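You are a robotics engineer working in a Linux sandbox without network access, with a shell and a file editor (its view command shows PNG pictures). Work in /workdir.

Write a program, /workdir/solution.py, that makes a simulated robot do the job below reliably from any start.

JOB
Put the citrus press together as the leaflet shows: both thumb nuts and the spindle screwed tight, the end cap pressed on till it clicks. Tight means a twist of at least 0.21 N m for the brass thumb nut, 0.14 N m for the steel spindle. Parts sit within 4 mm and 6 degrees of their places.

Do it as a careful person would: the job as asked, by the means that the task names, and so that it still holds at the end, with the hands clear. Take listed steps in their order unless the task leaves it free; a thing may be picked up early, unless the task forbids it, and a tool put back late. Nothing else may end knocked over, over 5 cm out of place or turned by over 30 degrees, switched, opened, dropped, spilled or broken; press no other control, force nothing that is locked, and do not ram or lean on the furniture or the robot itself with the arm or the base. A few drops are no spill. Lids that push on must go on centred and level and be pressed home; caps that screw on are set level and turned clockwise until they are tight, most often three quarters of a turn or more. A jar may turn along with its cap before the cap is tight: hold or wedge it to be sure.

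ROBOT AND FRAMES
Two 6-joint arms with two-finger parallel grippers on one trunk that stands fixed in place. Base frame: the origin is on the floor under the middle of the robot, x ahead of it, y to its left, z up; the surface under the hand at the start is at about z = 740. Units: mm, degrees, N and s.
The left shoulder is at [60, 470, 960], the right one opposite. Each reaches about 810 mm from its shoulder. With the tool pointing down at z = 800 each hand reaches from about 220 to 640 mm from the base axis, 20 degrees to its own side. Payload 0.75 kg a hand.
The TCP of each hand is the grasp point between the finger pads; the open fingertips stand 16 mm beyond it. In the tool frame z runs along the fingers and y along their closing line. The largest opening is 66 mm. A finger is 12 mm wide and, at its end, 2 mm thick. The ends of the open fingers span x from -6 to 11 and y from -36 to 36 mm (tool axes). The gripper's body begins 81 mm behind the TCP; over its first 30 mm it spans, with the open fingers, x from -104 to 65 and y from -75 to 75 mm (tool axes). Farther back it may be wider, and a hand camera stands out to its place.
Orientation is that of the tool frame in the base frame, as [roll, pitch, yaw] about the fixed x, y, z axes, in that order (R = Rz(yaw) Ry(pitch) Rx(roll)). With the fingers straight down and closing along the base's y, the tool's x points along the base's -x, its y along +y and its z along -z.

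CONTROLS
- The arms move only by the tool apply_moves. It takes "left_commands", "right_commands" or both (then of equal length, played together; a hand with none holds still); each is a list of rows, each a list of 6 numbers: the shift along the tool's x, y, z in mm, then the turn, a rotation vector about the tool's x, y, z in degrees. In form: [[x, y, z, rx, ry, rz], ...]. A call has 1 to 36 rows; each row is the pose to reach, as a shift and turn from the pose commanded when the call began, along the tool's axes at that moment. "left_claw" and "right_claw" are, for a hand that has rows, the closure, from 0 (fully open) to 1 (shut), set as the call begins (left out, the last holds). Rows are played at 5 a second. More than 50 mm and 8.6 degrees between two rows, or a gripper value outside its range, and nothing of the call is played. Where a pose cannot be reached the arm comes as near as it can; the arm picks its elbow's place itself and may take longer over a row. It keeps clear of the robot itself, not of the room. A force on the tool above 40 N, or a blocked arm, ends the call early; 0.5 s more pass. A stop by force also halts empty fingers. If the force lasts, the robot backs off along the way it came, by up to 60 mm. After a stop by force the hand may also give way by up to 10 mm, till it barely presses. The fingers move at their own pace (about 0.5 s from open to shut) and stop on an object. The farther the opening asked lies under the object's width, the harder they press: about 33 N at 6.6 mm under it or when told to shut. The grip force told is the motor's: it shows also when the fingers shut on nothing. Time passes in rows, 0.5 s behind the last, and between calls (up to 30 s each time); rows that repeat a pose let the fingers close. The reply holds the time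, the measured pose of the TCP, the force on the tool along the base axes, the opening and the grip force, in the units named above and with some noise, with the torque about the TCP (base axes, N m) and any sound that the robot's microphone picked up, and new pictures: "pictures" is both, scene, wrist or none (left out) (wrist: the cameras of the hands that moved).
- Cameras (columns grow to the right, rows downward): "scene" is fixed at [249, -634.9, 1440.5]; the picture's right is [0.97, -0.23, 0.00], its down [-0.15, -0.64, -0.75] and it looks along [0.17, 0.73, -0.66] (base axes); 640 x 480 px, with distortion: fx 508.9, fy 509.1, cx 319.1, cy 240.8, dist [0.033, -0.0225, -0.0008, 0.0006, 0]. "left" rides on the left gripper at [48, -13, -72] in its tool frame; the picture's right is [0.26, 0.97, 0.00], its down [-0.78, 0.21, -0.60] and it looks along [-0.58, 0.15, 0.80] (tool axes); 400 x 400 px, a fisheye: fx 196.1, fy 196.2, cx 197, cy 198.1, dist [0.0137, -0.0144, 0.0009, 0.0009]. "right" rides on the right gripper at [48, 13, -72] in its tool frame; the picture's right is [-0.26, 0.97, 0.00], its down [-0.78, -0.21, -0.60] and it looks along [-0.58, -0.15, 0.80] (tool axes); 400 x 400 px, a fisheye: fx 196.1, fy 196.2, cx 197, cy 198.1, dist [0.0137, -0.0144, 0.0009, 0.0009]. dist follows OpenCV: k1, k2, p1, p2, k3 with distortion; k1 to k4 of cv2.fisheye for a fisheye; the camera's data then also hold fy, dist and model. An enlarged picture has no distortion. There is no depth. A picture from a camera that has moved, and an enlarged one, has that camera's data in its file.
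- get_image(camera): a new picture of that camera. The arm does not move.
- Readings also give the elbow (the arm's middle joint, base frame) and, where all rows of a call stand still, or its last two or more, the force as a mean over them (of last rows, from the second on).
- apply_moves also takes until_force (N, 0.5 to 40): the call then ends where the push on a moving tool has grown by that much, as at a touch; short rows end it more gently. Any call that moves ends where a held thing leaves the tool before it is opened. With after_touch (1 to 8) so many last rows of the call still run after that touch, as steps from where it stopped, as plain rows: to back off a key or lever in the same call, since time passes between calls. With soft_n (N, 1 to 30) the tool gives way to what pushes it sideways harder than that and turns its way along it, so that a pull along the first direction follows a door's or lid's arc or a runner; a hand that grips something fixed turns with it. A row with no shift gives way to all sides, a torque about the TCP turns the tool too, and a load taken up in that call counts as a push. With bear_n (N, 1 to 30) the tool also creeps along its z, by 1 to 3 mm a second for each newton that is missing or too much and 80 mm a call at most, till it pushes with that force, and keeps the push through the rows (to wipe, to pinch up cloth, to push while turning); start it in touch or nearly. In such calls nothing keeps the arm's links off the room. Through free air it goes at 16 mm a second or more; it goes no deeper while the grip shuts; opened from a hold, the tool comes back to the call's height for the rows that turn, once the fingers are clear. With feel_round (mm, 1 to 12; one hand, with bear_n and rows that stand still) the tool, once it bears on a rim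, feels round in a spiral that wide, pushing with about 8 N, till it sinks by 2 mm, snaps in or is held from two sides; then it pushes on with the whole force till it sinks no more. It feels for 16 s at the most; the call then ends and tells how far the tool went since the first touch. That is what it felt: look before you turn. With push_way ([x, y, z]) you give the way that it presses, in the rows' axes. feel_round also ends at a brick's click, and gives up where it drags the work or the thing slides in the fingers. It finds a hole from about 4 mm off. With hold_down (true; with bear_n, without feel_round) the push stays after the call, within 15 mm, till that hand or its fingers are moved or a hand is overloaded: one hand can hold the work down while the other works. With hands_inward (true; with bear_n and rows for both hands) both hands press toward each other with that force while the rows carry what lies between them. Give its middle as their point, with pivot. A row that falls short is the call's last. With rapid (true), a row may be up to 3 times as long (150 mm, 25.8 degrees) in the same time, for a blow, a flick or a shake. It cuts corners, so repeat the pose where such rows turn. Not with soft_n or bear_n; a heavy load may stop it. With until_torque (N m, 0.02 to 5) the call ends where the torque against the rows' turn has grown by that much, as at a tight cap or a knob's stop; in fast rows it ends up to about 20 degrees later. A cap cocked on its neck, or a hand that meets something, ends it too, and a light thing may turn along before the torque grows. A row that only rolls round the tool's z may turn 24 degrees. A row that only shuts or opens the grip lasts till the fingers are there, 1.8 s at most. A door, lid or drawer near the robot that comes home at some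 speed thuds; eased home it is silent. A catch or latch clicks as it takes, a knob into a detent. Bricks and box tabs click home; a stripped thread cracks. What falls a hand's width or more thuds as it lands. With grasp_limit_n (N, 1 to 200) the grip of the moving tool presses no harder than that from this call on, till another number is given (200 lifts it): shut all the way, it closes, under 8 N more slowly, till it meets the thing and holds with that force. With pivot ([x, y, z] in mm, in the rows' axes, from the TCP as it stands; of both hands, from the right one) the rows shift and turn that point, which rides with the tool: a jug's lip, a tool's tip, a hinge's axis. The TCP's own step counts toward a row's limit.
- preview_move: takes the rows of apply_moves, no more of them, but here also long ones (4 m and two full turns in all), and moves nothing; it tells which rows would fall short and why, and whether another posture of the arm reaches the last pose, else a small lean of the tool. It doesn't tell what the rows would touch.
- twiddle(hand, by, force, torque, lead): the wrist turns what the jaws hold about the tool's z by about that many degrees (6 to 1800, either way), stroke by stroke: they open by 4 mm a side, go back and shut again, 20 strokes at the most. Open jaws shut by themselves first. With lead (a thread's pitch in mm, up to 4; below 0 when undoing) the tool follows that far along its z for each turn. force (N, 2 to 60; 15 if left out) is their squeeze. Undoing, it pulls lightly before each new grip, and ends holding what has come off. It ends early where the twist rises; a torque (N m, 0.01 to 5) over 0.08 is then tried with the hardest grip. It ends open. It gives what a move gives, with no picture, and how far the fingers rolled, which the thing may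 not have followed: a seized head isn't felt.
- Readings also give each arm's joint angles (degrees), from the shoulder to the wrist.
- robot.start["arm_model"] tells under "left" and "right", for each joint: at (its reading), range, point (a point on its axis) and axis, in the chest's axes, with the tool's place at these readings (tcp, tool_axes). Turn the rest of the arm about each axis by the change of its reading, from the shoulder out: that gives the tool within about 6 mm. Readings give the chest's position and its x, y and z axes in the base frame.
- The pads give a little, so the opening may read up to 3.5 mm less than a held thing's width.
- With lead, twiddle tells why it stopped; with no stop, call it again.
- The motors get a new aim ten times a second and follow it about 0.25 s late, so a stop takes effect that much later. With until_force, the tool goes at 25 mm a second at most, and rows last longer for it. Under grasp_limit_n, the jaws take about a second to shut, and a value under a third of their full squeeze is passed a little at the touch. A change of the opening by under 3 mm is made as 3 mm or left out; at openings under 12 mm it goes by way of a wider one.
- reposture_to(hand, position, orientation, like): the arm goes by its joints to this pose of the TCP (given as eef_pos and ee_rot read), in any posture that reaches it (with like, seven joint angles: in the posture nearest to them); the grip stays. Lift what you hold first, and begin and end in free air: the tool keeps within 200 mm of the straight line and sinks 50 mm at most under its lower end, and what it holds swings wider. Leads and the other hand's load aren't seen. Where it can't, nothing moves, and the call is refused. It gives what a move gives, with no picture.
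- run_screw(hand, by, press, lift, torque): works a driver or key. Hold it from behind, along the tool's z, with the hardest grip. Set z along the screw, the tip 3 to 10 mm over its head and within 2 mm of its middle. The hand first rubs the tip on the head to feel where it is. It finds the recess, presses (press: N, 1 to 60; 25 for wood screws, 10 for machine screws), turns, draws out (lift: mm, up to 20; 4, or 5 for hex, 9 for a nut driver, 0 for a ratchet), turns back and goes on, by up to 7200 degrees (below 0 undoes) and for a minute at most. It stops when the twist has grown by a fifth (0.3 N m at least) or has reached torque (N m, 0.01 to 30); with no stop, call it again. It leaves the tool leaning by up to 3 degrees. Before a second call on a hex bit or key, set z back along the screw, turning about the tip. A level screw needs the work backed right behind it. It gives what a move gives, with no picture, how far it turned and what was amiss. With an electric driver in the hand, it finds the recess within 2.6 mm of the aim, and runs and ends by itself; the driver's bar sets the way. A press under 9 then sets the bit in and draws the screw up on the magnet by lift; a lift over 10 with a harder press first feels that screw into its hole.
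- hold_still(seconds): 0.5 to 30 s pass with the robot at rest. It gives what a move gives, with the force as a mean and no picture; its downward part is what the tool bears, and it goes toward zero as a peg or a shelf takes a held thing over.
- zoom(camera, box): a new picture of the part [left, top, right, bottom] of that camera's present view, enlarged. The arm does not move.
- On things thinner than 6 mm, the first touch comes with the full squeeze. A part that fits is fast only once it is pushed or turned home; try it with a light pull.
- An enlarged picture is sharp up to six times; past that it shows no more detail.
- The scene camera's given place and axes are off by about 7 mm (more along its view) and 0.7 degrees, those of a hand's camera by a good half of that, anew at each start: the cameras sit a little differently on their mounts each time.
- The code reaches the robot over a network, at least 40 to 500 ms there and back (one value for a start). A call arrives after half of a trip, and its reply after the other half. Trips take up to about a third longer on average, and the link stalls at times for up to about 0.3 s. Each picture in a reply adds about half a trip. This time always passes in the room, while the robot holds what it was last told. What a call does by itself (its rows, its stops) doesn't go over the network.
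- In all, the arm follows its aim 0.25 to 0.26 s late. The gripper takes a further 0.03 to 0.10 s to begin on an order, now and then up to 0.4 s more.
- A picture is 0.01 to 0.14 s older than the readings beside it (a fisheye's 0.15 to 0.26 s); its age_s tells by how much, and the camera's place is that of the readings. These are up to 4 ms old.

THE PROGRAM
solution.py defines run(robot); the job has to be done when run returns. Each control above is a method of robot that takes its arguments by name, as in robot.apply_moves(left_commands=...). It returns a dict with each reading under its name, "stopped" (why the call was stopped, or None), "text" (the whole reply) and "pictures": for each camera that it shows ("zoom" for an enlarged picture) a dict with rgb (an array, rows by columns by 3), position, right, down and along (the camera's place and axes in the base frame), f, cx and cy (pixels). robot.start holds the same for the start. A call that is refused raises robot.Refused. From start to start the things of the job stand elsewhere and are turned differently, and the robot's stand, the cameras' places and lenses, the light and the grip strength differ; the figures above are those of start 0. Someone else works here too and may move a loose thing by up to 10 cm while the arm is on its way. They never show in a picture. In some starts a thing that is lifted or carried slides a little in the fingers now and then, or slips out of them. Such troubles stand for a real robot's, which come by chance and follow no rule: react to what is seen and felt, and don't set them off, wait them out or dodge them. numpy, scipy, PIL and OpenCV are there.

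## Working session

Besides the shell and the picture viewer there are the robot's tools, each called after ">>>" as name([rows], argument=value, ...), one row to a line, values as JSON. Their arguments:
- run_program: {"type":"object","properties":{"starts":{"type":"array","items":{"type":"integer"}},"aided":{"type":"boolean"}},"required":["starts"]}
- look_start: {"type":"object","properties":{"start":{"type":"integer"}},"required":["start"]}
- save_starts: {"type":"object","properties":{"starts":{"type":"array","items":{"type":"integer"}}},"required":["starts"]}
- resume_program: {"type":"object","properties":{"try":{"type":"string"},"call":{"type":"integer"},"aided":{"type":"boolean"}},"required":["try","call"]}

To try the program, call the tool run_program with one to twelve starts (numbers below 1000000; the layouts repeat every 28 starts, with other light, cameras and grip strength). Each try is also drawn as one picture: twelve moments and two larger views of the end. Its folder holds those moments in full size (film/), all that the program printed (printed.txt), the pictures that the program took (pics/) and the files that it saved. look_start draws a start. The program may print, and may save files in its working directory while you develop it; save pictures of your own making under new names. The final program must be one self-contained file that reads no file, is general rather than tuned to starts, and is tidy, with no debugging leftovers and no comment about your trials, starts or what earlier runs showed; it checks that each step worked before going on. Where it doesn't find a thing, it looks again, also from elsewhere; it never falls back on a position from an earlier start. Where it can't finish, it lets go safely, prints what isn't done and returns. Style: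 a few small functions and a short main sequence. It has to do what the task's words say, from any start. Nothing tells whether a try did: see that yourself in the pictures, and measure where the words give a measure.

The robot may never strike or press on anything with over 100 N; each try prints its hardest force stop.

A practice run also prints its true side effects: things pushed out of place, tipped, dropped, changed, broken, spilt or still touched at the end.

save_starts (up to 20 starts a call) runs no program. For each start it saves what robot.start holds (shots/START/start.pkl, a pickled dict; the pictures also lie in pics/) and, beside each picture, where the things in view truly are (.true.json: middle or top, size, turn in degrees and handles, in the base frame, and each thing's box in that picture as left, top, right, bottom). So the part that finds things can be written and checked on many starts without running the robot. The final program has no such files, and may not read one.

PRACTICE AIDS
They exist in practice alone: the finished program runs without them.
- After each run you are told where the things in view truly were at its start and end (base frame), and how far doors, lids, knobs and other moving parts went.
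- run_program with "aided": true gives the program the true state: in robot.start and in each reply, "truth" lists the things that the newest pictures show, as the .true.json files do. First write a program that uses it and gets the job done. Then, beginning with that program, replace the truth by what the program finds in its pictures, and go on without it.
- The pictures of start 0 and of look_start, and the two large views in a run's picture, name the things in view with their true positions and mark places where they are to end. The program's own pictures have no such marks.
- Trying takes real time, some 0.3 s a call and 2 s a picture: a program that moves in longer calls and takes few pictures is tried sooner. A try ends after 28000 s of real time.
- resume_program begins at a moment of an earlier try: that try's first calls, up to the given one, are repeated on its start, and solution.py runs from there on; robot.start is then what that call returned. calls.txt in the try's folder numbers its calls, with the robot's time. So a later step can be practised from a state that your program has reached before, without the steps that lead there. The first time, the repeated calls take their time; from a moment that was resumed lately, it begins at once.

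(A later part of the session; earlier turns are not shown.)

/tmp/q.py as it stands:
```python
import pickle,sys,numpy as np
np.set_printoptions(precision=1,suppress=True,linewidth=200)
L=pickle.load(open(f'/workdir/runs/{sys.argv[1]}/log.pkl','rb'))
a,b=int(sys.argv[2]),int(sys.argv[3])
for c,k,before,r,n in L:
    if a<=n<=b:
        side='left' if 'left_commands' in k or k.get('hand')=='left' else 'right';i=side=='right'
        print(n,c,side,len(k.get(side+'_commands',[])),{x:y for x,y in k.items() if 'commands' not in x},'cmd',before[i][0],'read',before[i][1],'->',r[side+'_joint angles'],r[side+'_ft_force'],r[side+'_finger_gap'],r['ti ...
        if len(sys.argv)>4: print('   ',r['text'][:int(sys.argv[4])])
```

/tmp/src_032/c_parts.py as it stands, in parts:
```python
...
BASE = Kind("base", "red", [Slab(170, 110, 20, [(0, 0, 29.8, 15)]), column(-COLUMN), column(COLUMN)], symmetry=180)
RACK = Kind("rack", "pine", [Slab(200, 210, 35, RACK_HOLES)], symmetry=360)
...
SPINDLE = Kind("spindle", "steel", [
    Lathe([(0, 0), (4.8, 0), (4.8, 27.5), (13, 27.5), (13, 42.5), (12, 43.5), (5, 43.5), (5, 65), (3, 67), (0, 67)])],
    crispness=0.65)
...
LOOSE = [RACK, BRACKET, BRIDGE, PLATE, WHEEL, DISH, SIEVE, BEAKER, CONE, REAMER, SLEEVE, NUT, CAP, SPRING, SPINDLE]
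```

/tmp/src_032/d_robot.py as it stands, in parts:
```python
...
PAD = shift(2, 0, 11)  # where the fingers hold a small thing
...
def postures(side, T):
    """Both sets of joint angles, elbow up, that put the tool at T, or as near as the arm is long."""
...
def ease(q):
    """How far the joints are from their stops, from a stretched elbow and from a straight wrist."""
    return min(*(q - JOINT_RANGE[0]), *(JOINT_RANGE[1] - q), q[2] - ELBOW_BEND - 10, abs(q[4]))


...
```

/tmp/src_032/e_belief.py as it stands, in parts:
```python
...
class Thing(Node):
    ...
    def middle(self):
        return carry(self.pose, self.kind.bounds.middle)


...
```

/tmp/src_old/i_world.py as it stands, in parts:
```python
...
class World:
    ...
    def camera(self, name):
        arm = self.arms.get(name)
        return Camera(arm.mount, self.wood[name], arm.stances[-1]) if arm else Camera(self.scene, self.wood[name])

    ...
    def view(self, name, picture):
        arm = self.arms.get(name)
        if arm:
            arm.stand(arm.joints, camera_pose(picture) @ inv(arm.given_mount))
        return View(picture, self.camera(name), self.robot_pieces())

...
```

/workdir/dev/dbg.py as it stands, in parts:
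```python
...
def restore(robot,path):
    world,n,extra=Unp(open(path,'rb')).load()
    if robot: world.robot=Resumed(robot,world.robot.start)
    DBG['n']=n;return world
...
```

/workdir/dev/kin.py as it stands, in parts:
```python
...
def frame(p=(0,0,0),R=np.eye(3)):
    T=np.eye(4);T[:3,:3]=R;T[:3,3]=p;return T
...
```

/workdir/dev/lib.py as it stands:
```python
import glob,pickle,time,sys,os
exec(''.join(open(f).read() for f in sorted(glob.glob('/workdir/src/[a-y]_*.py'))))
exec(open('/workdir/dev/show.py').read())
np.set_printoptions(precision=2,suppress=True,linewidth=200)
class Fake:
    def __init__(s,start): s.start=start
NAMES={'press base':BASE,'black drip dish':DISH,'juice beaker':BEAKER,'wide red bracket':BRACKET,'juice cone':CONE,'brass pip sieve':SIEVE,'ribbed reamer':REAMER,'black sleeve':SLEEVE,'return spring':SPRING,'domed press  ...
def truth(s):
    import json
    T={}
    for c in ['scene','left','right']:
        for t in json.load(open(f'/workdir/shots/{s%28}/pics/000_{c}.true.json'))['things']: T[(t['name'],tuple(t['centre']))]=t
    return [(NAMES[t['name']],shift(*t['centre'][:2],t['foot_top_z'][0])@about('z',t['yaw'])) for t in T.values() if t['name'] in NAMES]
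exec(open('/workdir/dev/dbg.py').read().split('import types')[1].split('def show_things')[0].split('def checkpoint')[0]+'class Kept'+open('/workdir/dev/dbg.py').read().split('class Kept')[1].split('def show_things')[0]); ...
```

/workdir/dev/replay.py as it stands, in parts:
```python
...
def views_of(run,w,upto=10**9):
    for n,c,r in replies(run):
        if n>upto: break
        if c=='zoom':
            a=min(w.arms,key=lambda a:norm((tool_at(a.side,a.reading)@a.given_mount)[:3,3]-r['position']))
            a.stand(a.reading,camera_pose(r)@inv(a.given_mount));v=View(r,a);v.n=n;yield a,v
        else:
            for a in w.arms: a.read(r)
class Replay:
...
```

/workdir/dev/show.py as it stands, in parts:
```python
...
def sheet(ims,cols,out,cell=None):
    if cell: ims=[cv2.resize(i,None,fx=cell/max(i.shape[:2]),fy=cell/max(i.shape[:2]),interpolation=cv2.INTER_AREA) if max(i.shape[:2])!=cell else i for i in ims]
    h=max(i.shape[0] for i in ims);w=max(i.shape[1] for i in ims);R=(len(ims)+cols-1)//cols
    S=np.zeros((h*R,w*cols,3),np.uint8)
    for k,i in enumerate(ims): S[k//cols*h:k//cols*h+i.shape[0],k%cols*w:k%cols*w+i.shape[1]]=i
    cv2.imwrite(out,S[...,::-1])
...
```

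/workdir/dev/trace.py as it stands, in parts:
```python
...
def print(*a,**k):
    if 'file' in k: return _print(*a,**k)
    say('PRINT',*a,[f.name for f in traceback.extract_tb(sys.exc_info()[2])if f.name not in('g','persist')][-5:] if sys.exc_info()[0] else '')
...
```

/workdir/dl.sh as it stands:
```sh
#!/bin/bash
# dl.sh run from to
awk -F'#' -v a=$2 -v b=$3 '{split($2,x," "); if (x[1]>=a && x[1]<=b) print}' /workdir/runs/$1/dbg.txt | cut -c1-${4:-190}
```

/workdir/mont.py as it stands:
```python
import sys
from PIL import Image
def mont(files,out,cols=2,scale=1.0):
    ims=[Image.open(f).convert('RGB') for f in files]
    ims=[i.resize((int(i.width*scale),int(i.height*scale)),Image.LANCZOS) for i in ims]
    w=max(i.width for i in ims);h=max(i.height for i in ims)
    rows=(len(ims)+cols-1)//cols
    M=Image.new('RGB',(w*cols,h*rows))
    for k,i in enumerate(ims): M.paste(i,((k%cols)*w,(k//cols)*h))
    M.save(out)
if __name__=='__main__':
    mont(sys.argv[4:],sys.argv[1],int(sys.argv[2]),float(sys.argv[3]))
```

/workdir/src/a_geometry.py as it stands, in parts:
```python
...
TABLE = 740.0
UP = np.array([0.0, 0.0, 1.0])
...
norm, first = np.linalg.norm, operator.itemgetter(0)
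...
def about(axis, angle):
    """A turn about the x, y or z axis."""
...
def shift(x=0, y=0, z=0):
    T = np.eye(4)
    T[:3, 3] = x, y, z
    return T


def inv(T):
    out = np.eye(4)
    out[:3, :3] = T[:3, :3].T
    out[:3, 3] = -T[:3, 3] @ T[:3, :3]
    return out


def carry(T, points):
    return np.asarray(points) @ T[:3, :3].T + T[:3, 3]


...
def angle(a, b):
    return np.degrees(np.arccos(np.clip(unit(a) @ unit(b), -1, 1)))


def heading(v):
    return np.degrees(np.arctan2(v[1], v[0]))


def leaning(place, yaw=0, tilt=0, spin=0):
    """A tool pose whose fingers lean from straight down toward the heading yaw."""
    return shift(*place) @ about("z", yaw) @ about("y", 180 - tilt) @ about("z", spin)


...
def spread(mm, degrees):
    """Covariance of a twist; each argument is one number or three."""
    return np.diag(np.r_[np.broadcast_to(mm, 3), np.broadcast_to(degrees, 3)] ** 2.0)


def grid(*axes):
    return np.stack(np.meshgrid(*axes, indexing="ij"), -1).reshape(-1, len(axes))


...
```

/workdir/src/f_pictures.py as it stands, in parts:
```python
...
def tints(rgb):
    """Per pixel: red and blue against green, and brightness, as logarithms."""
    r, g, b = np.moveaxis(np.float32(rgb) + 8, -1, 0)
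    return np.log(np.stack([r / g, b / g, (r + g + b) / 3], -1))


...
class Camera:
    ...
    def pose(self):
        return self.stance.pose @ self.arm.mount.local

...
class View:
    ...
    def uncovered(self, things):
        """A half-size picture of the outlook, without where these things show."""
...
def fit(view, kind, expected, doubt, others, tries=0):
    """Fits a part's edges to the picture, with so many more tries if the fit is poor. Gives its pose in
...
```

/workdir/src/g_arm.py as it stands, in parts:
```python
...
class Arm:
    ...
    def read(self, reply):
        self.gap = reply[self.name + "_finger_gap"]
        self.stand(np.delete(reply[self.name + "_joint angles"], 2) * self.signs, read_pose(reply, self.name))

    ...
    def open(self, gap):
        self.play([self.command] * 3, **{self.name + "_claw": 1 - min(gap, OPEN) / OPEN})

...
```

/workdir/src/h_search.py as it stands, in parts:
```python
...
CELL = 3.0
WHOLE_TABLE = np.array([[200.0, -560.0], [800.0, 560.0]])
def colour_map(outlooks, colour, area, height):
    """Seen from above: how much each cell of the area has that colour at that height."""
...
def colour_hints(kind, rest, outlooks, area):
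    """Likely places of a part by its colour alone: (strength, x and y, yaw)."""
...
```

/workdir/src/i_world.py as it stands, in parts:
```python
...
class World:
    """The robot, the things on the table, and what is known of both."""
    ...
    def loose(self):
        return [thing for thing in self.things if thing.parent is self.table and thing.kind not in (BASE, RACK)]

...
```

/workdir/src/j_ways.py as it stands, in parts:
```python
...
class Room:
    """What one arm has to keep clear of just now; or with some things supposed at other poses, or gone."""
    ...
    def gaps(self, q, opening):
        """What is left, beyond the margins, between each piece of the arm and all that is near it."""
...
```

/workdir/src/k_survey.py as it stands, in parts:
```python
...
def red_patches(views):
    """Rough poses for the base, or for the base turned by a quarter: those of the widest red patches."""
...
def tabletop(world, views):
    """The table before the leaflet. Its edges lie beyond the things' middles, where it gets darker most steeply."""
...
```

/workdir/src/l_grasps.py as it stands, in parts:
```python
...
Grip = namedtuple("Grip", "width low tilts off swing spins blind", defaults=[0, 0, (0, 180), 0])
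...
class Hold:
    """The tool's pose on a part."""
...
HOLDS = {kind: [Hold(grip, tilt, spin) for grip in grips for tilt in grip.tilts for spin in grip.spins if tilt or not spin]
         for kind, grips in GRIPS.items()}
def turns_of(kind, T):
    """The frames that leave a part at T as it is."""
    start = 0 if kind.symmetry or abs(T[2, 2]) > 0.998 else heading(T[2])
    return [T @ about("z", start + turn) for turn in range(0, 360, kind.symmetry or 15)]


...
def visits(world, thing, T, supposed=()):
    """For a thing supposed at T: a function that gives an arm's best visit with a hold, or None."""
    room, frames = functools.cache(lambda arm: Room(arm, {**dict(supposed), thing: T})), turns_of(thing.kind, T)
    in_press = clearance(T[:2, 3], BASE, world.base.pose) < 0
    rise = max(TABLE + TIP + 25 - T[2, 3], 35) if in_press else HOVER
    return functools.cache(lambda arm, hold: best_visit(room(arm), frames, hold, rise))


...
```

View /tmp/m.png

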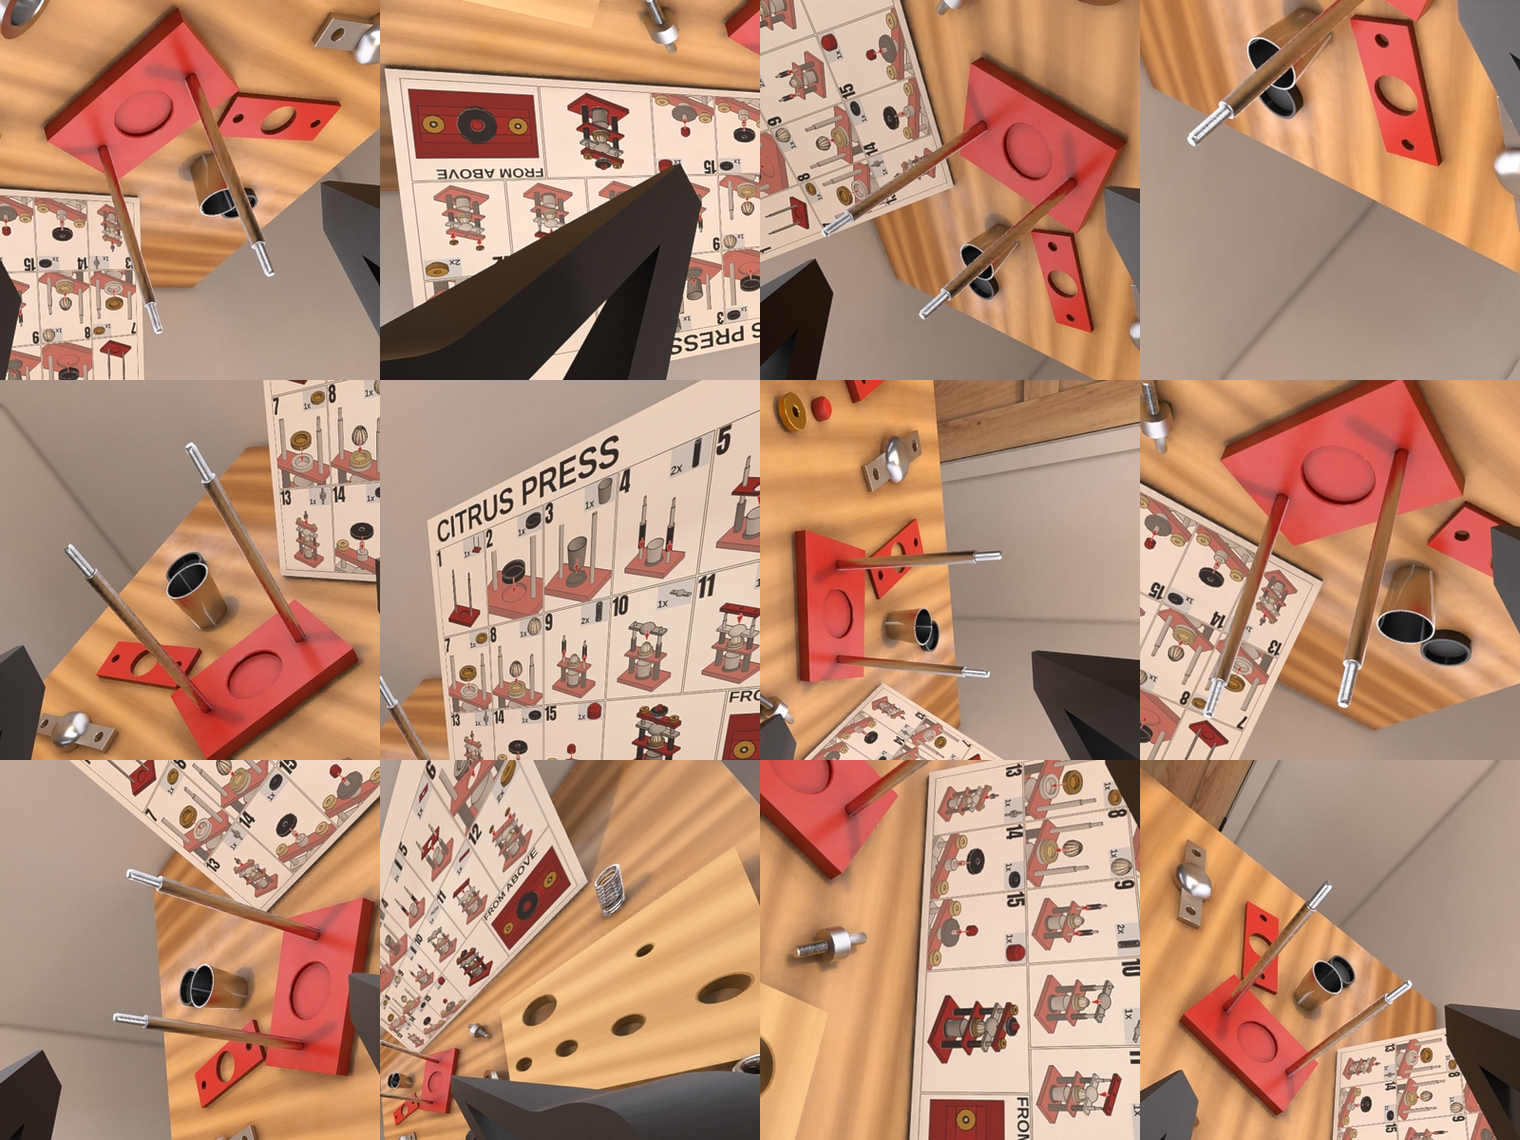

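```bash
cd /workdir; cat > /tmp/t.py <<'E'
exec(open('/workdir/dev/lib.py').read());exec(open('/workdir/dev/replay.py').read())
run='runs/033_start21'
w=World(Replay(run))
V={v.n:(a,v) for a,v in views_of(run,w)}
ims=[]
for tiles_,zs in (((63,64,65,66,67,68),(69,70)),((73,74,75,76),(77,78)),((83,84,85,86,87),(88,89))):
    vs=[V[n][1] for n in tiles_ if n in V]
    m=colour_map({view: view.uncovered([]) for view in vs}, "red", WHOLE_TABLE, 15)
    im=cv2.cvtColor(np.uint8(255*m),cv2.COLOR_GRAY2RGB)
    for T in red_patches(vs):
        print(T[:2,3].round(),heading(T[:2,0]));P=carry(T,[(85,55,0),(85,-55,0),(-85,-55,0),(-85,55,0)])[:,:2]
        cv2.polylines(im,[np.int32((P-WHOLE_TABLE[0])[:,::-1]/CELL)],True,(255,0,0))
    ims.append(im)
sheet(ims,3,'/tmp/m.png')
E
python3 /tmp/t.py; cat > /tmp/u.py <<'E'
exec(open('/workdir/dev/lib.py').read())
w=restore(None,'runs/033_start14/ck_nut+.pkl')
sp=[t for t in w.things if t.kind is SPINDLE][0]
print(sp.pose.round(2),sp.middle,[(t.kind.name,t.middle.round()) for t in w.loose()],w.tabletop.corners)
for name,sup in (('all',{}),('no loose',dict.fromkeys(w.loose())),('no press',dict.fromkeys([t for t in w.things if t.kind is not RACK])),('nothing',dict.fromkeys(w.things))):
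    here=visits(w,sp,sp.pose,sup)
    print(name,[(a.name[0],h.tilt,round(v.cost,1)) for a in w.arms for h in HOLDS[SPINDLE] if (v:=here(a,h))])
E
python3 /tmp/u.py
```

```text
[524.  32.] -90.0
[ 778. -158.] -90.0
[585.  42.] -12.994616508483887
[502. 196.] -90.0
[498.  42.] -90.0
[786.  79.] -90.0
[[  0.     0.97   0.23 617.98]
 [ -0.     0.23  -0.97 -18.41]
 [ -1.    -0.     0.   753.02]
 [  0.     0.     0.     1.  ]] [625.54 -51.05 753.02] [('end cap', array([483.,   9., 749.])), ('handwheel', array([361.,  18., 746.])), ('spindle', array([626., -51., 753.]))] [[ 242. -314.]
 [ 242.  487.]
 [ 680. -314.]
 [ 680.  487.]]
all []
no loose []
no press []
nothing [('r', 90, np.float64(2.4)), ('r', 90, np.float64(2.3))]
```

View /tmp/m.png

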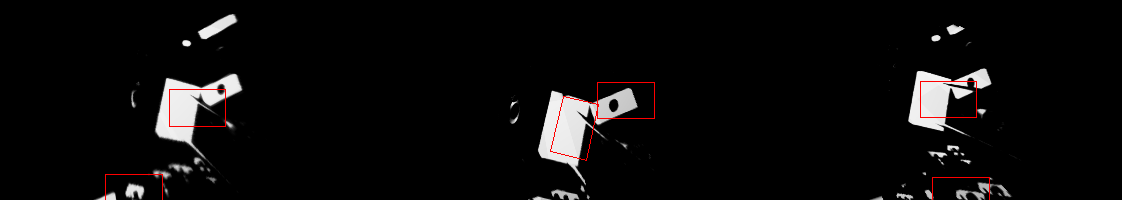

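```bash
cd /workdir; python3 mont.py /tmp/m2.png 2 1.2 shots/14/pics/000_scene.png shots/21/pics/000_scene.png
```

```text
(no output)
```

View /tmp/m2.png

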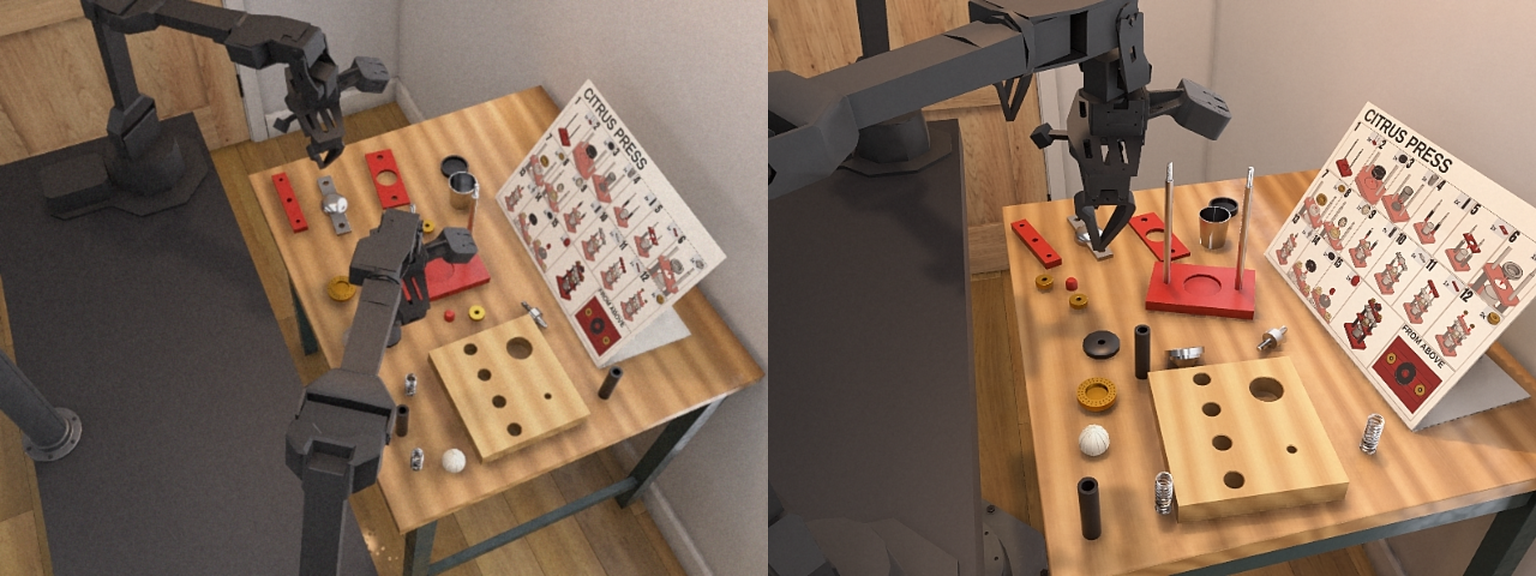

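```bash
cd /workdir; ./dl.sh 033_start13 190 215 170; echo; ./dl.sh 033_start13 1440 1700 120 | grep -E "ROLL|NIP|AT|PRINT" | awk '{$1="";print}' | cut -c1-70 | sed 's/ROLL//; s/twist//' | awk '{ if ($2=="AT") printf "\n[AT %s] ", $0; else if ($2=="NIP") printf " NIP %s", $3; else printf " %s:%s", $2,$3 }' | cut -c1-260; echo; ./dl.sh 033_start22 145 275 150 | grep -v "look"
```

```text
 280.1 #197     go l by [ 0.  0. 25.] err [2.2 0.2 0.5] 0.57 F [ 2. -2. -4.] 
 283.6 #198     go l by [ -2.5  -0.8 204.4] err [0.4 0.5 0.3] 0.12 F [ 0. -1. -1.] 
 287.9 #201   cal l 201 base 0.88 n645 s1.4
 287.9 #202   cal r 202 base 0.83 n643 s0.8
 287.9 #202 TOWED [472.27  89.71] 91
 287.9 #202 TOW -58.0 139 10 66 from [472.27  89.71] 91 expect [431.4  142.26] 63
 296.0 #204 PRINT Trouble: the left arm went another way ['approach', 'travel', 'fly', 'follow', 'follow']
 307.3 #212   cal l 212 base 0.87 n650 s0.5
 307.3 #213   cal r 213 base 0.83 n661 s0.4

 20:0.02 20:0.01 20:0.03 20:0.00 20:0.00 20:0.01 20:-0.02 20:0.00
[AT  #1450 AT [ 58.01 -0.12 221.04] tilt 0.8 base [426.96 129.64]]  2:-0.03 20:0.07 20:0.03 20:-0.07 20:0.04 PRINT:Trouble:
[AT  #1556 AT [ 57.98 -0.03 220.79] tilt 0.3 base [428.3 129.7]] 
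[AT  #1562 AT [ 58.07 0.04 220.87] tilt 0.8 base [427.84 129.94]]  2:0.06 20:0.05 20:0.08 20:0.08 20:0.06 20:0.12
[AT  #1574 AT [ 58.06 0.02 220.95] tilt 0.9 base [427.41 129.91]]  2:0.06 4:0.06 4:0.13 2:0.15 2:0.25 2:0.15 2:0.14 2:0.13 2:0.11 2:0.09 4:0.07 NIP 0.25
[AT  #1591 AT [ 58.04 0.03 220.98] tilt 0.9 base [427.19 129.98]]  2:0.10 4:0.01 4:0.11 2:0.12 2:0.22 2:0.15 2:0.10 4:0.14 2:0.07 4:0.05 NIP 0.22
[AT  #1605 AT [ 58.05 0.03 220.91] tilt 1.1 base [427.04 130.24]]  2:0.04 4:0.01 4:0.05 4:0.15 2:0.14 2:0.18 2:0.19 2:0.09 4:0.04 4:0.05 4:0.19 2:0.20 2:0.18 2:0.20 2:0.16 2:0.13 2:0.14 2:0.12 2:0.04 4:0.08 4:0.08 4:0.26 2:0.20 2:0.12 2:0.18 NIP 0.26
[AT  #1635 AT [ 58.01 0.05 220.94] tilt 0.8 base [426.86 130.47]]  2:0.09 4:0.06 4:0.07 4:0.14 2:0.15 2:0.17 2:0.13 2:0.14 2:0.09 4:0.00 NIP 0.17

 219.8 #146 TOW 58.0 167 15 66 from [539.97 121.73] 11 expect [448.98 126.4 ] 29
 229.0 #147     follow l 27 to [ -26.   26.   80.  113.  -23. -105.] dq [-0.4 -0.2  0.1  0.3  0.3 -0.4]
 234.1 #151     go l by [  1.6   3.8 -38.2] err [-1.1  1.4  1.1] 0.39 F [1. 0. 2.] 
 236.4 #153     go l by [ 1.3 -1.5 -0.8] err [0.6 0.6 1. ] 0.28 F [-3.  2.  1.] 
 242.3 #154     follow l 24 to [-26.  49.  87.  49. -29. -35.] dq [-0.2  0.   0.2 -0.3  0.1  0.2]
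 242.3 #154     go l by [  -0.6   -0.6 -185.5] err [-1.  -0.2 -2.2] 0.20 F [-3.  2.  2.] 
 243.5 #155     go l by [1.  0.2 2.2] err [-0.3 -0.3  0.9] 0.15 F [ 1. -0. -3.] 
 251.8 #161 apply_moves STOPPED stopped in row 2 (left hand): the arm was blocked; the commanded pose is now the measured one
 251.8 #161 PRINT Trouble: stopped in row 2 (left hand): the arm was blocked; the commanded pose is now the measured one ['bring_base_near', 'tow', 's
 255.0 #163     go l by [ 0.  0. 15.] err [ 5.  -1.1 10.3] 1.50 F [ 2. -1. -4.] 
 258.1 #164     go l by [ 14.7   7.3 198.7] err [0.1 1.8 2.6] 0.32 F [ 0. -0. -2.] 
 264.6 #165     follow l 27 to [ -0. -31. 125. -33.  64.  61.] dq [-0.2  0.  -0.1  0.3  0.1 -0.5]
 268.1 #169   cal l 169 base 0.79 n572 s2.7
 268.1 #170   cal r 170 base 0.79 n678 s0.9
 273.4 #173   cal l 173 base 0.75 n589 s0.5
 280.6 #183   cal l 183 base 0.73 n217 s0.8
 287.3 #191   cal l 191 base 0.85 n407 s1.2
 293.9 #199   cal l 199 base 1.00 n80 s0.7
 307.0 #210   cal r 210 base 0.95 n119 s0.7
 314.2 #220   cal r 220 base 0.87 n348 s0.7
 320.8 #228   cal r 228 base 0.79 n279 s1.2
 327.3 #236   cal r 236 base 0.85 n258 s0.6
 335.2 #243     follow r 17 to [ 32. -20. 120.  33.  46. -49.] dq [ 0.   0.   0.1 -0.1  0.2  0.1]
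 336.2 #244 base(487,132,-0) bridg(316,325,-0) sleev(651,-54,0) rack(512,-165,-0) handw(303,40,-0) reame(348,-189,0) brack(552,360,-0) sleev(724,-164,
 336.2 #244 TOW 58.0 172 9 66 from [486.49 131.5 ] 25 expect [418.3  127.39] 44
 350.9 #245     follow l 27 to [-26.  15.  97.  98. -22. -89.] dq [ 0.1 -0.  -0.1  0.8 -0.3 -1. ]
 355.8 #249     go l by [ -0.2  -0.4 -36.7] err [ 0.9  0.4 -1.3] 0.41 F [ 1. -0.  1.] 
 362.5 #251     follow l 23 to [-26.  42. 104.  38. -36. -23.] dq [-0.2  0.2  0.1 -0.1 -0.3 -0. ]
 362.5 #251     go l by [  -1.    -0.9 -183.1] err [-1.4 -2.  -1.8] 0.40 F [-2.  0.  3.] 
 363.7 #252     go l by [1.4 2.  1.8] err [-0.2 -0.7 -2.6] 0.20 F [ 2. -1. -3.] 
 365.0 #253     go l by [0.2 0.7 2.6] err [ 0.1 -0.2 -0.8] 0.28 F [ 4. -2. -3.] 
 373.3 #259 apply_moves STOPPED stopped in row 2 (left hand): the arm was blocked; the commanded pose is now the measured one
 373.3 #259 PRINT Trouble: stopped in row 2 (left hand): the arm was blocked; the commanded pose is now the measured one ['bring_base_near', 'tow', 's
 376.6 #261     go l by [ 0.  0. 15.] err [ 5.7  0.7 10.5] 1.46 F [ 2. -1. -4.] 
 380.1 #262     go l by [ 14.    7.7 198.8] err [-0.4 -1.1  0.4] 0.40 F [ 1. -0. -2.] 
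 386.6 #263     follow l 27 to [  0. -28. 122. -33.  70.  68.] dq [ 0.  -0.  -0.2  0.4  0.3 -0.2]
 389.9 #267   cal l 267 base 0.79 n561 s2.9
 389.9 #268   cal r 268 base 0.81 n654 s1.1
 395.7 #271   cal l 271 base 0.80 n368 s0.7
```

```bash
cd /workdir; grep -E "MISSING|PICK.*nut" runs/033_start20/dbg.txt | sed -E 's/(base|sleev|rack|bridg|cap|sprin|reame|brack|dish|cone|plate|beake|spind|handw|sieve)\([^)]*\) //g' | head -12 | cut -c1-170; for d in runs/03[123]_*; do echo $d $(grep ROLL $d/dbg.txt | awk '{print $10}' | sort -n | tail -5 | head -1) $(grep NIP $d/dbg.txt | awk '{print $4}'); done; grep ROLL runs/033_start13/dbg.txt | head -3; python3 /tmp/q.py 033_start13 203 204 700; python3 /tmp/q.py 033_start22 157 161 500
```

```text
 122.2 #118 nut(393,176,-0) nut(360,50,0) MISSING []
 192.4 #145 PICK thumb nut left [393. 176.] -> [480. 345. 740.] tilt 0 cost 1.6
 287.4 #239 nut(360,51,0) nut(401,210,15,T180) MISSING []
 425.1 #292 PICK thumb nut left [360.  50.] -> [345. 105. 740.] tilt 0 cost 2.5
 643.4 #372 PICK thumb nut left [345. 105.] -> [375. 270. 740.] tilt 0 cost 2.3
 812.7 #486 nut(376,270,0) nut(401,210,15,T180) MISSING []
1502.0 #940 nut(376,270,-0) nut(401,210,15,T180) MISSING []
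1950.8 #1244 PICK thumb nut left [376. 270.] -> [322.  54. 969.] tilt 0 cost 2.1
2240.2 #1443 nut(322,54,221) nut(401,210,15,T180) MISSING []
2337.7 #1534 nut(322,54,221) nut(401,210,15,T180) MISSING []
2435.4 #1627 nut(322,54,221) nut(401,210,15,T180) MISSING []
2533.5 #1721 nut(322,54,221) nut(401,210,15,T180) MISSING []
runs/031_start0 12.9
runs/031_start19
runs/031_start2
runs/031_start3 31.9
runs/031_start5
runs/031_start8
runs/032_start11 33.1
runs/032_start12 21.6
runs/032_start17 28.3
runs/032_start19
runs/032_start6 33.2
runs/032_start7 33.3
runs/032_start8 25.4
runs/032_start9
runs/033_start13 23.4 0.25 0.29 0.32 0.25 0.22 0.26 0.17 0.22 0.26
runs/033_start14 33.2 0.32 0.32 0.40
runs/033_start16 31.3 0.33 0.37 0.26
runs/033_start18 28.4 0.27 0.29 0.30 0.29 0.31 0.29
runs/033_start20 31.2 0.35
runs/033_start21
runs/033_start22 33.1 0.37 0.35 0.29
runs/033_start23 26.5 0.34 0.27 0.29 0.29 0.27
1802.9 #1214   ROLL 310 twist -0.02 lag 0.2 29.0 13.3 [2.8, -2.1, -5.8]
1818.4 #1221   ROLL 310 twist 0.01 lag 0.6 29.0 13.6 [0.7, -1.1, 1.2]
1836.1 #1230   ROLL 310 twist 0.00 lag 0.4 29.0 13.8 [6.7, -8.0, -0.1]
203 apply_moves left 20 {} cmd [  4.  -27.8 123.2 -38.2  70.1  79.6] read [  3.5 -26.8 123.1 -38.2  69.7  79.3] -> [38.4, 7.6, 0.0, 98.2, 77.0, 1.0, -83.8] [-3.0, 2.4, 0.3] 36.3 294.8
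    time_s: 294.8
left_eef_pos: [511.9, 107.6, 1112.2]
left_ee_rot: [158.7, 72.8, 118.3]
left_ft_force: [-3.0, 2.4, 0.3]
left_ft_torque: [-0.05, 0.01, -0.06]
left_finger_gap: 36.3
left_grasp_force: 0.0
left_joint angles: [38.4, 7.6, 0.0, 98.2, 77.0, 1.0, -83.8]
left_elbow: [138.1, 409.0, 1249.0]
left hand out of reach, approached as far as the arm can: row 14 (row 14: the arm can't take that pose from this posture; short by 6.0 mm and 1.0 degrees)
right_eef_pos: [330.2, -208.7, 1073.4]
right_ee_rot: [178.1, 34.4, -128.9]
right_ft_force: [0.1, -0.2, -0.5]
right_ft_torque: [-0.01, -0.02, 0.02]
right_finger_gap: 66.0
right_grasp_force: 0.1
right_joint angles: [39.7, -17.5, 0.0, 112.4, 10.5, 52.0, -
204 hold_still right 0 {'seconds': 0.5} cmd [ 39.6 -18.  112.1  10.6  51.9 -16.1] read [ 39.6 -17.5 112.4  10.6  52.  -16.1] -> [39.7, -17.5, 0.0, 112.4, 10.5, 52.0, -16.0] [1.3, -1.2, 0.3] 66.0 296.0
    time_s: 296.0
left_eef_pos: [512.3, 107.6, 1112.5]
left_ee_rot: [158.5, 72.8, 118.3]
left_ft_force: [-3.2, 1.7, 0.6]
left_mean force: [-2.53, 1.84, 0.71]
left_ft_torque: [0.0, 0.01, -0.07]
left_finger_gap: 36.3
left_grasp_force: 0.0
left_joint angles: [38.4, 7.7, 0.0, 98.1, 77.0, 0.9, -83.8]
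left_elbow: [138.1, 409.0, 1249.0]
right_eef_pos: [330.2, -208.7, 1073.4]
right_ee_rot: [178.1, 34.4, -128.9]
right_ft_force: [1.3, -1.2, 0.3]
right_mean force: [-0.02, 0.1, 0.02]
right_ft_torque: [0.01, 0.01, -0.04]
right_finger_gap: 66.0
right_grasp_force: 0.1
right_joint angles: [39.7, -17.5, 0.0, 112.4, 10.5, 52.0, -16.0]
right_elbow: [33.9, -491.0, 1264.1]
chest position: [-0.0, -0.1, 959.9]
chest a
157 apply_moves left 2 {} cmd [-24.8  46.7  85.9  44.  -27.4 -34.6] read [-24.9  48.6  86.8  44.8 -27.2 -35. ] -> [24.1, 46.5, 0.0, 91.9, -39.2, -28.9, 29.3] [14.9, -4.6, 0.0] 7.6 246.5
    time_s: 246.5
left_eef_pos: [610.2, 157.0, 818.3]
left_ee_rot: [-175.6, 66.1, 141.2]
left_ft_force: [14.9, -4.6, 0.0]
left_ft_torque: [0.06, -0.01, 0.04]
left_finger_gap: 7.6
left_grasp_force: 33.0
left_joint angles: [24.1, 46.5, 0.0, 91.9, -39.2, -28.9, 29.3]
left_elbow: [296.0, 364.0, 1123.1]
right_eef_pos: [322.7, -213.6, 1063.1]
right_ee_rot: [179.1, 44.0, -121.6]
right_ft_force: [0.1, 0.0, 0.1]
right_ft_torque: [0.05, 0.01, 0.0]
right_finger_gap: 65.9
right_grasp_force: 0.0
right_joint angl
158 apply_moves left 2 {} cmd [-25.5  44.9  92.1  39.5 -29.1 -29.6] read [-24.1  46.5  91.9  39.1 -29.  -29.2] -> [24.2, 44.8, 0.0, 95.7, -34.3, -29.7, 25.1] [15.0, -1.9, 0.2] 7.6 247.8
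    time_s: 247.8
left_eef_pos: [601.2, 166.1, 817.6]
left_ee_rot: [-175.5, 65.8, 142.9]
left_ft_force: [15.0, -1.9, 0.2]
left_ft_torque: [0.03, -0.08, -0.01]
left_finger_gap: 7.6
left_grasp_force: 32.5
left_joint angles: [24.2, 44.8, 0.0, 95.7, -34.3, -29.7, 25.1]
left_elbow: [290.9, 366.0, 1131.0]
right_eef_pos: [322.7, -213.6, 1063.1]
right_ee_rot: [179.1, 44.0, -121.6]
right_ft_force: [-0.1, -0.1, 0.7]
right_ft_torque: [0.02, 0.0, 0.02]
right_finger_gap: 65.9
right_grasp_force: 0.0
right_joint a
159 apply_moves left 2 {} cmd [-27.3  43.2  96.1  34.2 -30.  -25. ] read [-24.1  44.9  95.6  34.3 -29.8 -25.2] -> [25.0, 43.1, 0.0, 99.7, -27.4, -30.5, 19.5] [17.8, 1.3, -0.6] 7.6 249.0
    time_s: 249.0
left_eef_pos: [589.4, 171.8, 816.7]
left_ee_rot: [-176.1, 65.6, 144.4]
left_ft_force: [17.8, 1.3, -0.6]
left_ft_torque: [0.15, 0.04, -0.1]
left_finger_gap: 7.6
left_grasp_force: 33.4
left_joint angles: [25.0, 43.1, 0.0, 99.7, -27.4, -30.5, 19.5]
left_elbow: [285.0, 364.9, 1138.2]
right_eef_pos: [322.7, -213.6, 1063.1]
right_ee_rot: [179.1, 44.0, -121.6]
right_ft_force: [0.1, -0.2, -0.1]
right_ft_torque: [0.0, 0.03, 0.06]
right_finger_gap: 65.9
right_grasp_force: 0.0
right_joint ang
160 apply_moves left 2 {} cmd [-30.   41.4 100.2  27.8 -31.  -19.9] read [-25.   43.2  99.7  27.4 -30.6 -19.5] -> [26.3, 41.6, 0.0, 103.5, -20.3, -31.6, 14.3] [17.1, 6.7, 0.4] 7.9 250.2
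    time_s: 250.2
left_eef_pos: [575.7, 174.4, 815.6]
left_ee_rot: [-176.1, 65.4, 146.4]
left_ft_force: [17.1, 6.7, 0.4]
left_ft_torque: [0.25, -0.11, 0.08]
left_finger_gap: 7.9
left_grasp_force: 32.7
left_joint angles: [26.3, 41.6, 0.0, 103.5, -20.3, -31.6, 14.3]
left_elbow: [277.9, 362.0, 1144.9]
right_eef_pos: [322.7, -213.6, 1063.1]
right_ee_rot: [179.1, 44.0, -121.6]
right_ft_force: [-0.3, 0.5, -0.8]
right_ft_torque: [0.03, -0.01, -0.03]
right_finger_gap: 65.9
right_grasp_force: 0.1
right_joint
161 apply_moves left 2 {} cmd [-33.2  39.8 104.3  20.9 -32.1 -14.8] read [-26.3  41.6 103.5  20.3 -31.7 -14.4] -> [28.8, 40.2, 0.0, 107.2, -13.7, -32.9, 9.9] [0.3, -1.6, 0.0] 7.9 251.8
    time_s: 251.8
left_eef_pos: [556.3, 168.4, 813.8]
left_ee_rot: [-176.1, 65.0, 147.3]
left_ft_force: [0.3, -1.6, 0.0]
left_ft_torque: [0.05, 0.07, 0.18]
left_finger_gap: 7.9
left_grasp_force: 33.0
left_joint angles: [28.8, 40.2, 0.0, 107.2, -13.7, -32.9, 9.9]
left_elbow: [269.9, 354.9, 1151.0]
right_eef_pos: [322.6, -213.6, 1063.1]
right_ee_rot: [179.1, 44.0, -121.6]
right_ft_force: [0.3, 0.2, 0.3]
right_ft_torque: [0.05, 0.0, 0.03]
right_finger_gap: 65.9
right_grasp_force: 0.1
right_joint angles
```

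```bash
cd /workdir; cat > /tmp/u.py <<'E'
exec(open('/workdir/dev/lib.py').read())
for k in LOOSE: print(k.name,[round(angle(T[:3,2],UP)) for T in k.rests])
w=restore(None,'runs/033_start14/ck_nut+.pkl')
sp=[t for t in w.things if t.kind is SPINDLE][0]
rack=[t for t in w.things if t.kind is RACK][0];print(carry(rack.pose,grid((-100,100),(-105,105),[35])))
here=visits(w,sp,sp.pose)
for z in (12,16,55,59):
  for op in (24,36):
    out=[]
    for tilt in (30,40,55,70,90,110,125,140,150):
      for spin in (0,180):
        h=Hold(Grip(9.6,0,()),tilt,spin);h.pose=shift(z=z)@leaning((0,0,0),0,tilt,spin)@inv(PAD);h.opening=op
        out+=[(a.name[0],tilt,spin,round(float(v.cost),1),round(angle((v.frame@h.pose)[:3,1],UP))) for a in w.arms if (v:=here(a,h))]
    print(z,op,out)
E
python3 /tmp/u.py
```

```text
rack [0]
bracket [0]
bridge [0]
press plate [0]
handwheel [0]
drip dish [0, 90, 180]
pip sieve [0, 180]
beaker [0, 85, 180]
juice cone [0, 42, 180]
reamer [0, 120]
sleeve [0, 90]
thumb nut [0, 90, 180]
end cap [0, 90, 127, 180]
spring [0, 90]
spindle [0, 90]
[[ 412.71 -268.04  774.81]
 [ 409.2   -58.07  774.74]
 [ 612.68 -264.7   775.14]
 [ 609.17  -54.73  775.07]]
12 24 []
12 36 []
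16 24 []
16 36 []
55 24 []
55 36 []
59 24 []
59 36 []
```

```bash
cd /workdir; cat > /tmp/u.py <<'E'
exec(open('/workdir/dev/lib.py').read())
w=restore(None,'runs/033_start14/ck_nut+.pkl')
sp=[t for t in w.things if t.kind is SPINDLE][0]
a=w.arms[1];room=Room(a);err=a.joints-a.command;print(err,room.leaflet)
res=[]
for z,depth,op,tilt,spin,fr in itertools.product((8,14,56),(11,13),(22,),(40,50,60,70,80,90),(0,180),turns_of(SPINDLE,sp.pose)):
    T=fr@shift(z=z)@leaning((0,0,0),0,tilt,spin)@inv(shift(2,0,depth))
    if T[2,2]>-.3: continue
    for q in postures(-1,T):
        e=ease(q-err)
        if e>0: res.append((room.gaps(q,op).min().round(1),round(e),z,depth,op,tilt,spin,round(angle(T[:3,1],UP))))
for r in sorted(res,reverse=True)[:14]: print(*r)
print('collar');res=[]
for op,tilt,spin,fr,low in itertools.product((36,42),(25,32,40,48,55,62,70),(0,180),[sp.pose@about('z',k) for k in range(0,360,5)],(11,14)):
    T=fr@shift(z=35)@leaning((0,0,0),0,tilt,spin)@inv(shift(2,0,low))
    if T[2,2]>-.3: continue
    for q in postures(-1,T):
        e=ease(q-err)
        if e>0: res.append((room.gaps(q,op).min().round(1),round(e),low,op,tilt,spin,round(angle(T[:3,1],UP))))
for r in sorted(res,reverse=True)[:6]: print(*r)
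print('face');res=[]
for op,spin,fr,dx,dz,t in itertools.product((26,36),(90,-90),[sp.pose@about('z',k) for k in range(0,360,5)],(-12,-8,0,8,12),(0,6,10,13),(70,80,90)):
    if np.hypot(max(abs(dx)-7,0),max(dz-5,0))<6.5 or np.hypot(dx,dz)>15: continue
    T=fr@shift(z=35.5)@leaning((0,0,0),0,t,spin)@inv(shift(2+dx,0,11+dz))
    if T[2,2]>-.3: continue
    for q in postures(-1,T):
        e=ease(q-err)
        if e>0: res.append((room.gaps(q,op).min().round(1),round(e),dx,dz,op,t,spin,round(angle(T[:3,2],-UP))))
for r in sorted(res,reverse=True)[:10]: print(*r)
E
python3 /tmp/u.py
```

```text
[ 0.06  0.31  0.11  1.89 -2.94  3.54] 680.0
-7.1 1 14 13 22 70 0 60
-7.1 1 14 13 22 70 0 60
-7.1 0 14 13 22 70 180 120
-7.1 0 14 13 22 70 180 120
-7.6 6 56 13 22 70 180 120
-7.6 6 56 13 22 70 180 120
-7.6 6 56 13 22 70 0 60
-7.6 6 56 13 22 70 0 60
-7.6 4 56 13 22 80 180 120
-7.6 4 56 13 22 80 0 60
-7.7 5 56 13 22 60 0 60
-7.7 5 56 13 22 60 0 60
-7.8 4 56 11 22 80 0 60
-7.8 3 56 11 22 80 180 120
collar
-7.7 4 14 36 70 0 60
-7.7 4 14 36 70 0 60
-8.2 3 11 36 70 0 60
-8.2 3 11 36 70 0 60
-8.3 4 14 36 70 180 120
-8.3 4 14 36 70 180 120
face
-3.4 5 0 13 26 80 90 31
-3.4 3 0 13 36 70 90 32
-3.4 1 0 13 26 80 90 31
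-3.7 3 0 13 26 70 90 32
-4.2 5 0 13 36 80 90 31
-4.2 3 0 13 36 90 90 35
-4.2 3 0 13 36 90 90 35
-4.2 1 0 13 36 80 90 31
-4.4 3 0 13 26 90 90 35
-4.4 3 0 13 26 90 90 35
```

```bash
cd /workdir; cp -r src /tmp/src_033; cat > /tmp/t.py <<'E'
exec(open('/workdir/dev/lib.py').read());exec(open('/workdir/dev/replay.py').read())
def hints(views):
    return [shift(*p,TABLE)@about('z',yaw) for _,p,yaw in colour_hints(BASE,np.eye(4),{v:v.uncovered([]) for v in views},WHOLE_TABLE)[:2]]
def sight(view,T,fars=(1,.88,1.13,.77)):
    for k,far in enumerate(fars):
        expected, doubt = inv(view.camera.pose) @ T, spread(8, (3, 3, 6))
        expected[:3, 3] *= far
        doubt[:3, :3] += np.outer(*[0.05 * inv(expected)[:3, 3]] * 2)
        seen = fit(view, BASE, expected, doubt, [], 12)
        if seen and seen.found > 0.68 and seen.count > 250: return '%d:%.2f/%.0f/%.0f'%(k,seen.found,norm((view.camera.pose@seen.pose-T)[:2,3]),angle((view.camera.pose@seen.pose)[:3,0],T[:3,0]))
    return 'NONE'
for run in sys.argv[1:]:
    s=int(run.split('start')[1])
    L=open(run+'/dbg.txt').read().split('\n');ns=[int(l.split('#')[1].split()[0]) for l in L if 'sight' in l and int(l.split('#')[1].split()[0])<135]
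    if not ns: continue
    w=World(Replay(run));group=[];out=[];last=None;done=set()
    for a,v in views_of(run,w,max(ns)):
        if last is not None and v.n!=last+1: group=[]
        last=v.n
        if v.n in ns and v.n-1 not in ns:
            H=hints(group);r=sight(v,H[0])
            if r=='NONE' and len(H)>1: r='2nd '+sight(v,H[1])
            out.append(a.name[0]+' '+r)
        group.append(v)
    print(run,out,flush=True)
E
(python3 /tmp/t.py runs/033_start{21,13,14,16} > /tmp/a.txt 2>&1 & python3 /tmp/t.py runs/033_start{18,20,22,23} > /tmp/b.txt 2>&1; wait); cat /tmp/a.txt /tmp/b.txt; for d in runs/033_*; do echo $d $(grep -E "#(.|..|1[0-2].) +sight" $d/dbg.txt | awk '{print $4}' | tr -d '(,' | sed 's/np.float32//'); done
```

```text
runs/033_start21 ['l 0:0.80/47/1', 'r 2nd NONE', 'r 2nd NONE', 'r 0:0.81/42/6', 'r 0:0.78/52/4', 'r 2nd 1:0.73/58/9', 'r 1:0.82/17/10', 'r 0:0.78/39/5']
runs/033_start13 ['l 0:0.86/28/6', 'r 0:0.84/7/7']
runs/033_start14 ['l 2nd NONE', 'r 0:0.72/38/3']
runs/033_start16 ['l 0:0.85/22/5', 'r 0:0.75/13/6']
runs/033_start18 ['l 2nd NONE', 'r 0:0.85/12/10']
runs/033_start20 ['l 0:0.79/32/3', 'r 0:0.83/3/4']
runs/033_start22 ['l 2nd NONE', 'r 0:0.76/28/2']
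runs/033_start23 ['l 0:0.78/30/4', 'r 0:0.80/7/4']
runs/033_start13 0.87) 0.89)
runs/033_start14 0.76) 0.72)
runs/033_start16 0.85) 0.75)
runs/033_start18 0.78) 0.86)
runs/033_start20 0.79) 0.78)
runs/033_start21 0.81) None None None None None None None None None None 0.81)
runs/033_start22 0.72) 0.75)
runs/033_start23 0.77) 0.79)
```

```bash
cd /workdir; cat > /tmp/t2.py <<'E'
exec(open('/tmp/t.py').read().split('for run in')[0])
ims=[]
for run,n in (('033_start14',12),('033_start18',12),('033_start22',12),('033_start21',69),('033_start21',77),('033_start20',12)):
    run='runs/'+run;L=open(run+'/dbg.txt').read().split('\n');ns=[int(l.split('#')[1].split()[0]) for l in L if 'sight' in l];n=ns[0] if n==12 else n
    w=World(Replay(run));group=[];last=None
    for a,v in views_of(run,w,n):
        if last is not None and v.n!=last+1: group=[]
        last=v.n
        if v.n==n: break
        group.append(v)
    m=colour_map({view: view.uncovered([]) for view in group}, "red", WHOLE_TABLE, 15)
    im=cv2.resize(cv2.cvtColor(np.uint8(255*m),cv2.COLOR_GRAY2RGB),None,fx=1.4,fy=1.4)
    for Ts,c in ((red_patches(group)[:1],(255,0,0)),(hints(group)[:1],(0,255,0))):
      for T in Ts:
        P=carry(T,[(85,55,0),(85,-55,0),(-85,-55,0),(-85,55,0)])[:,:2]
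        cv2.polylines(im,[np.int32((P-WHOLE_TABLE[0])[:,::-1]/CELL*1.4)],True,c)
    ims.append(im)
sheet(ims,3,'/tmp/m.png')
E
python3 /tmp/t2.py
```

```text
(no output)
```

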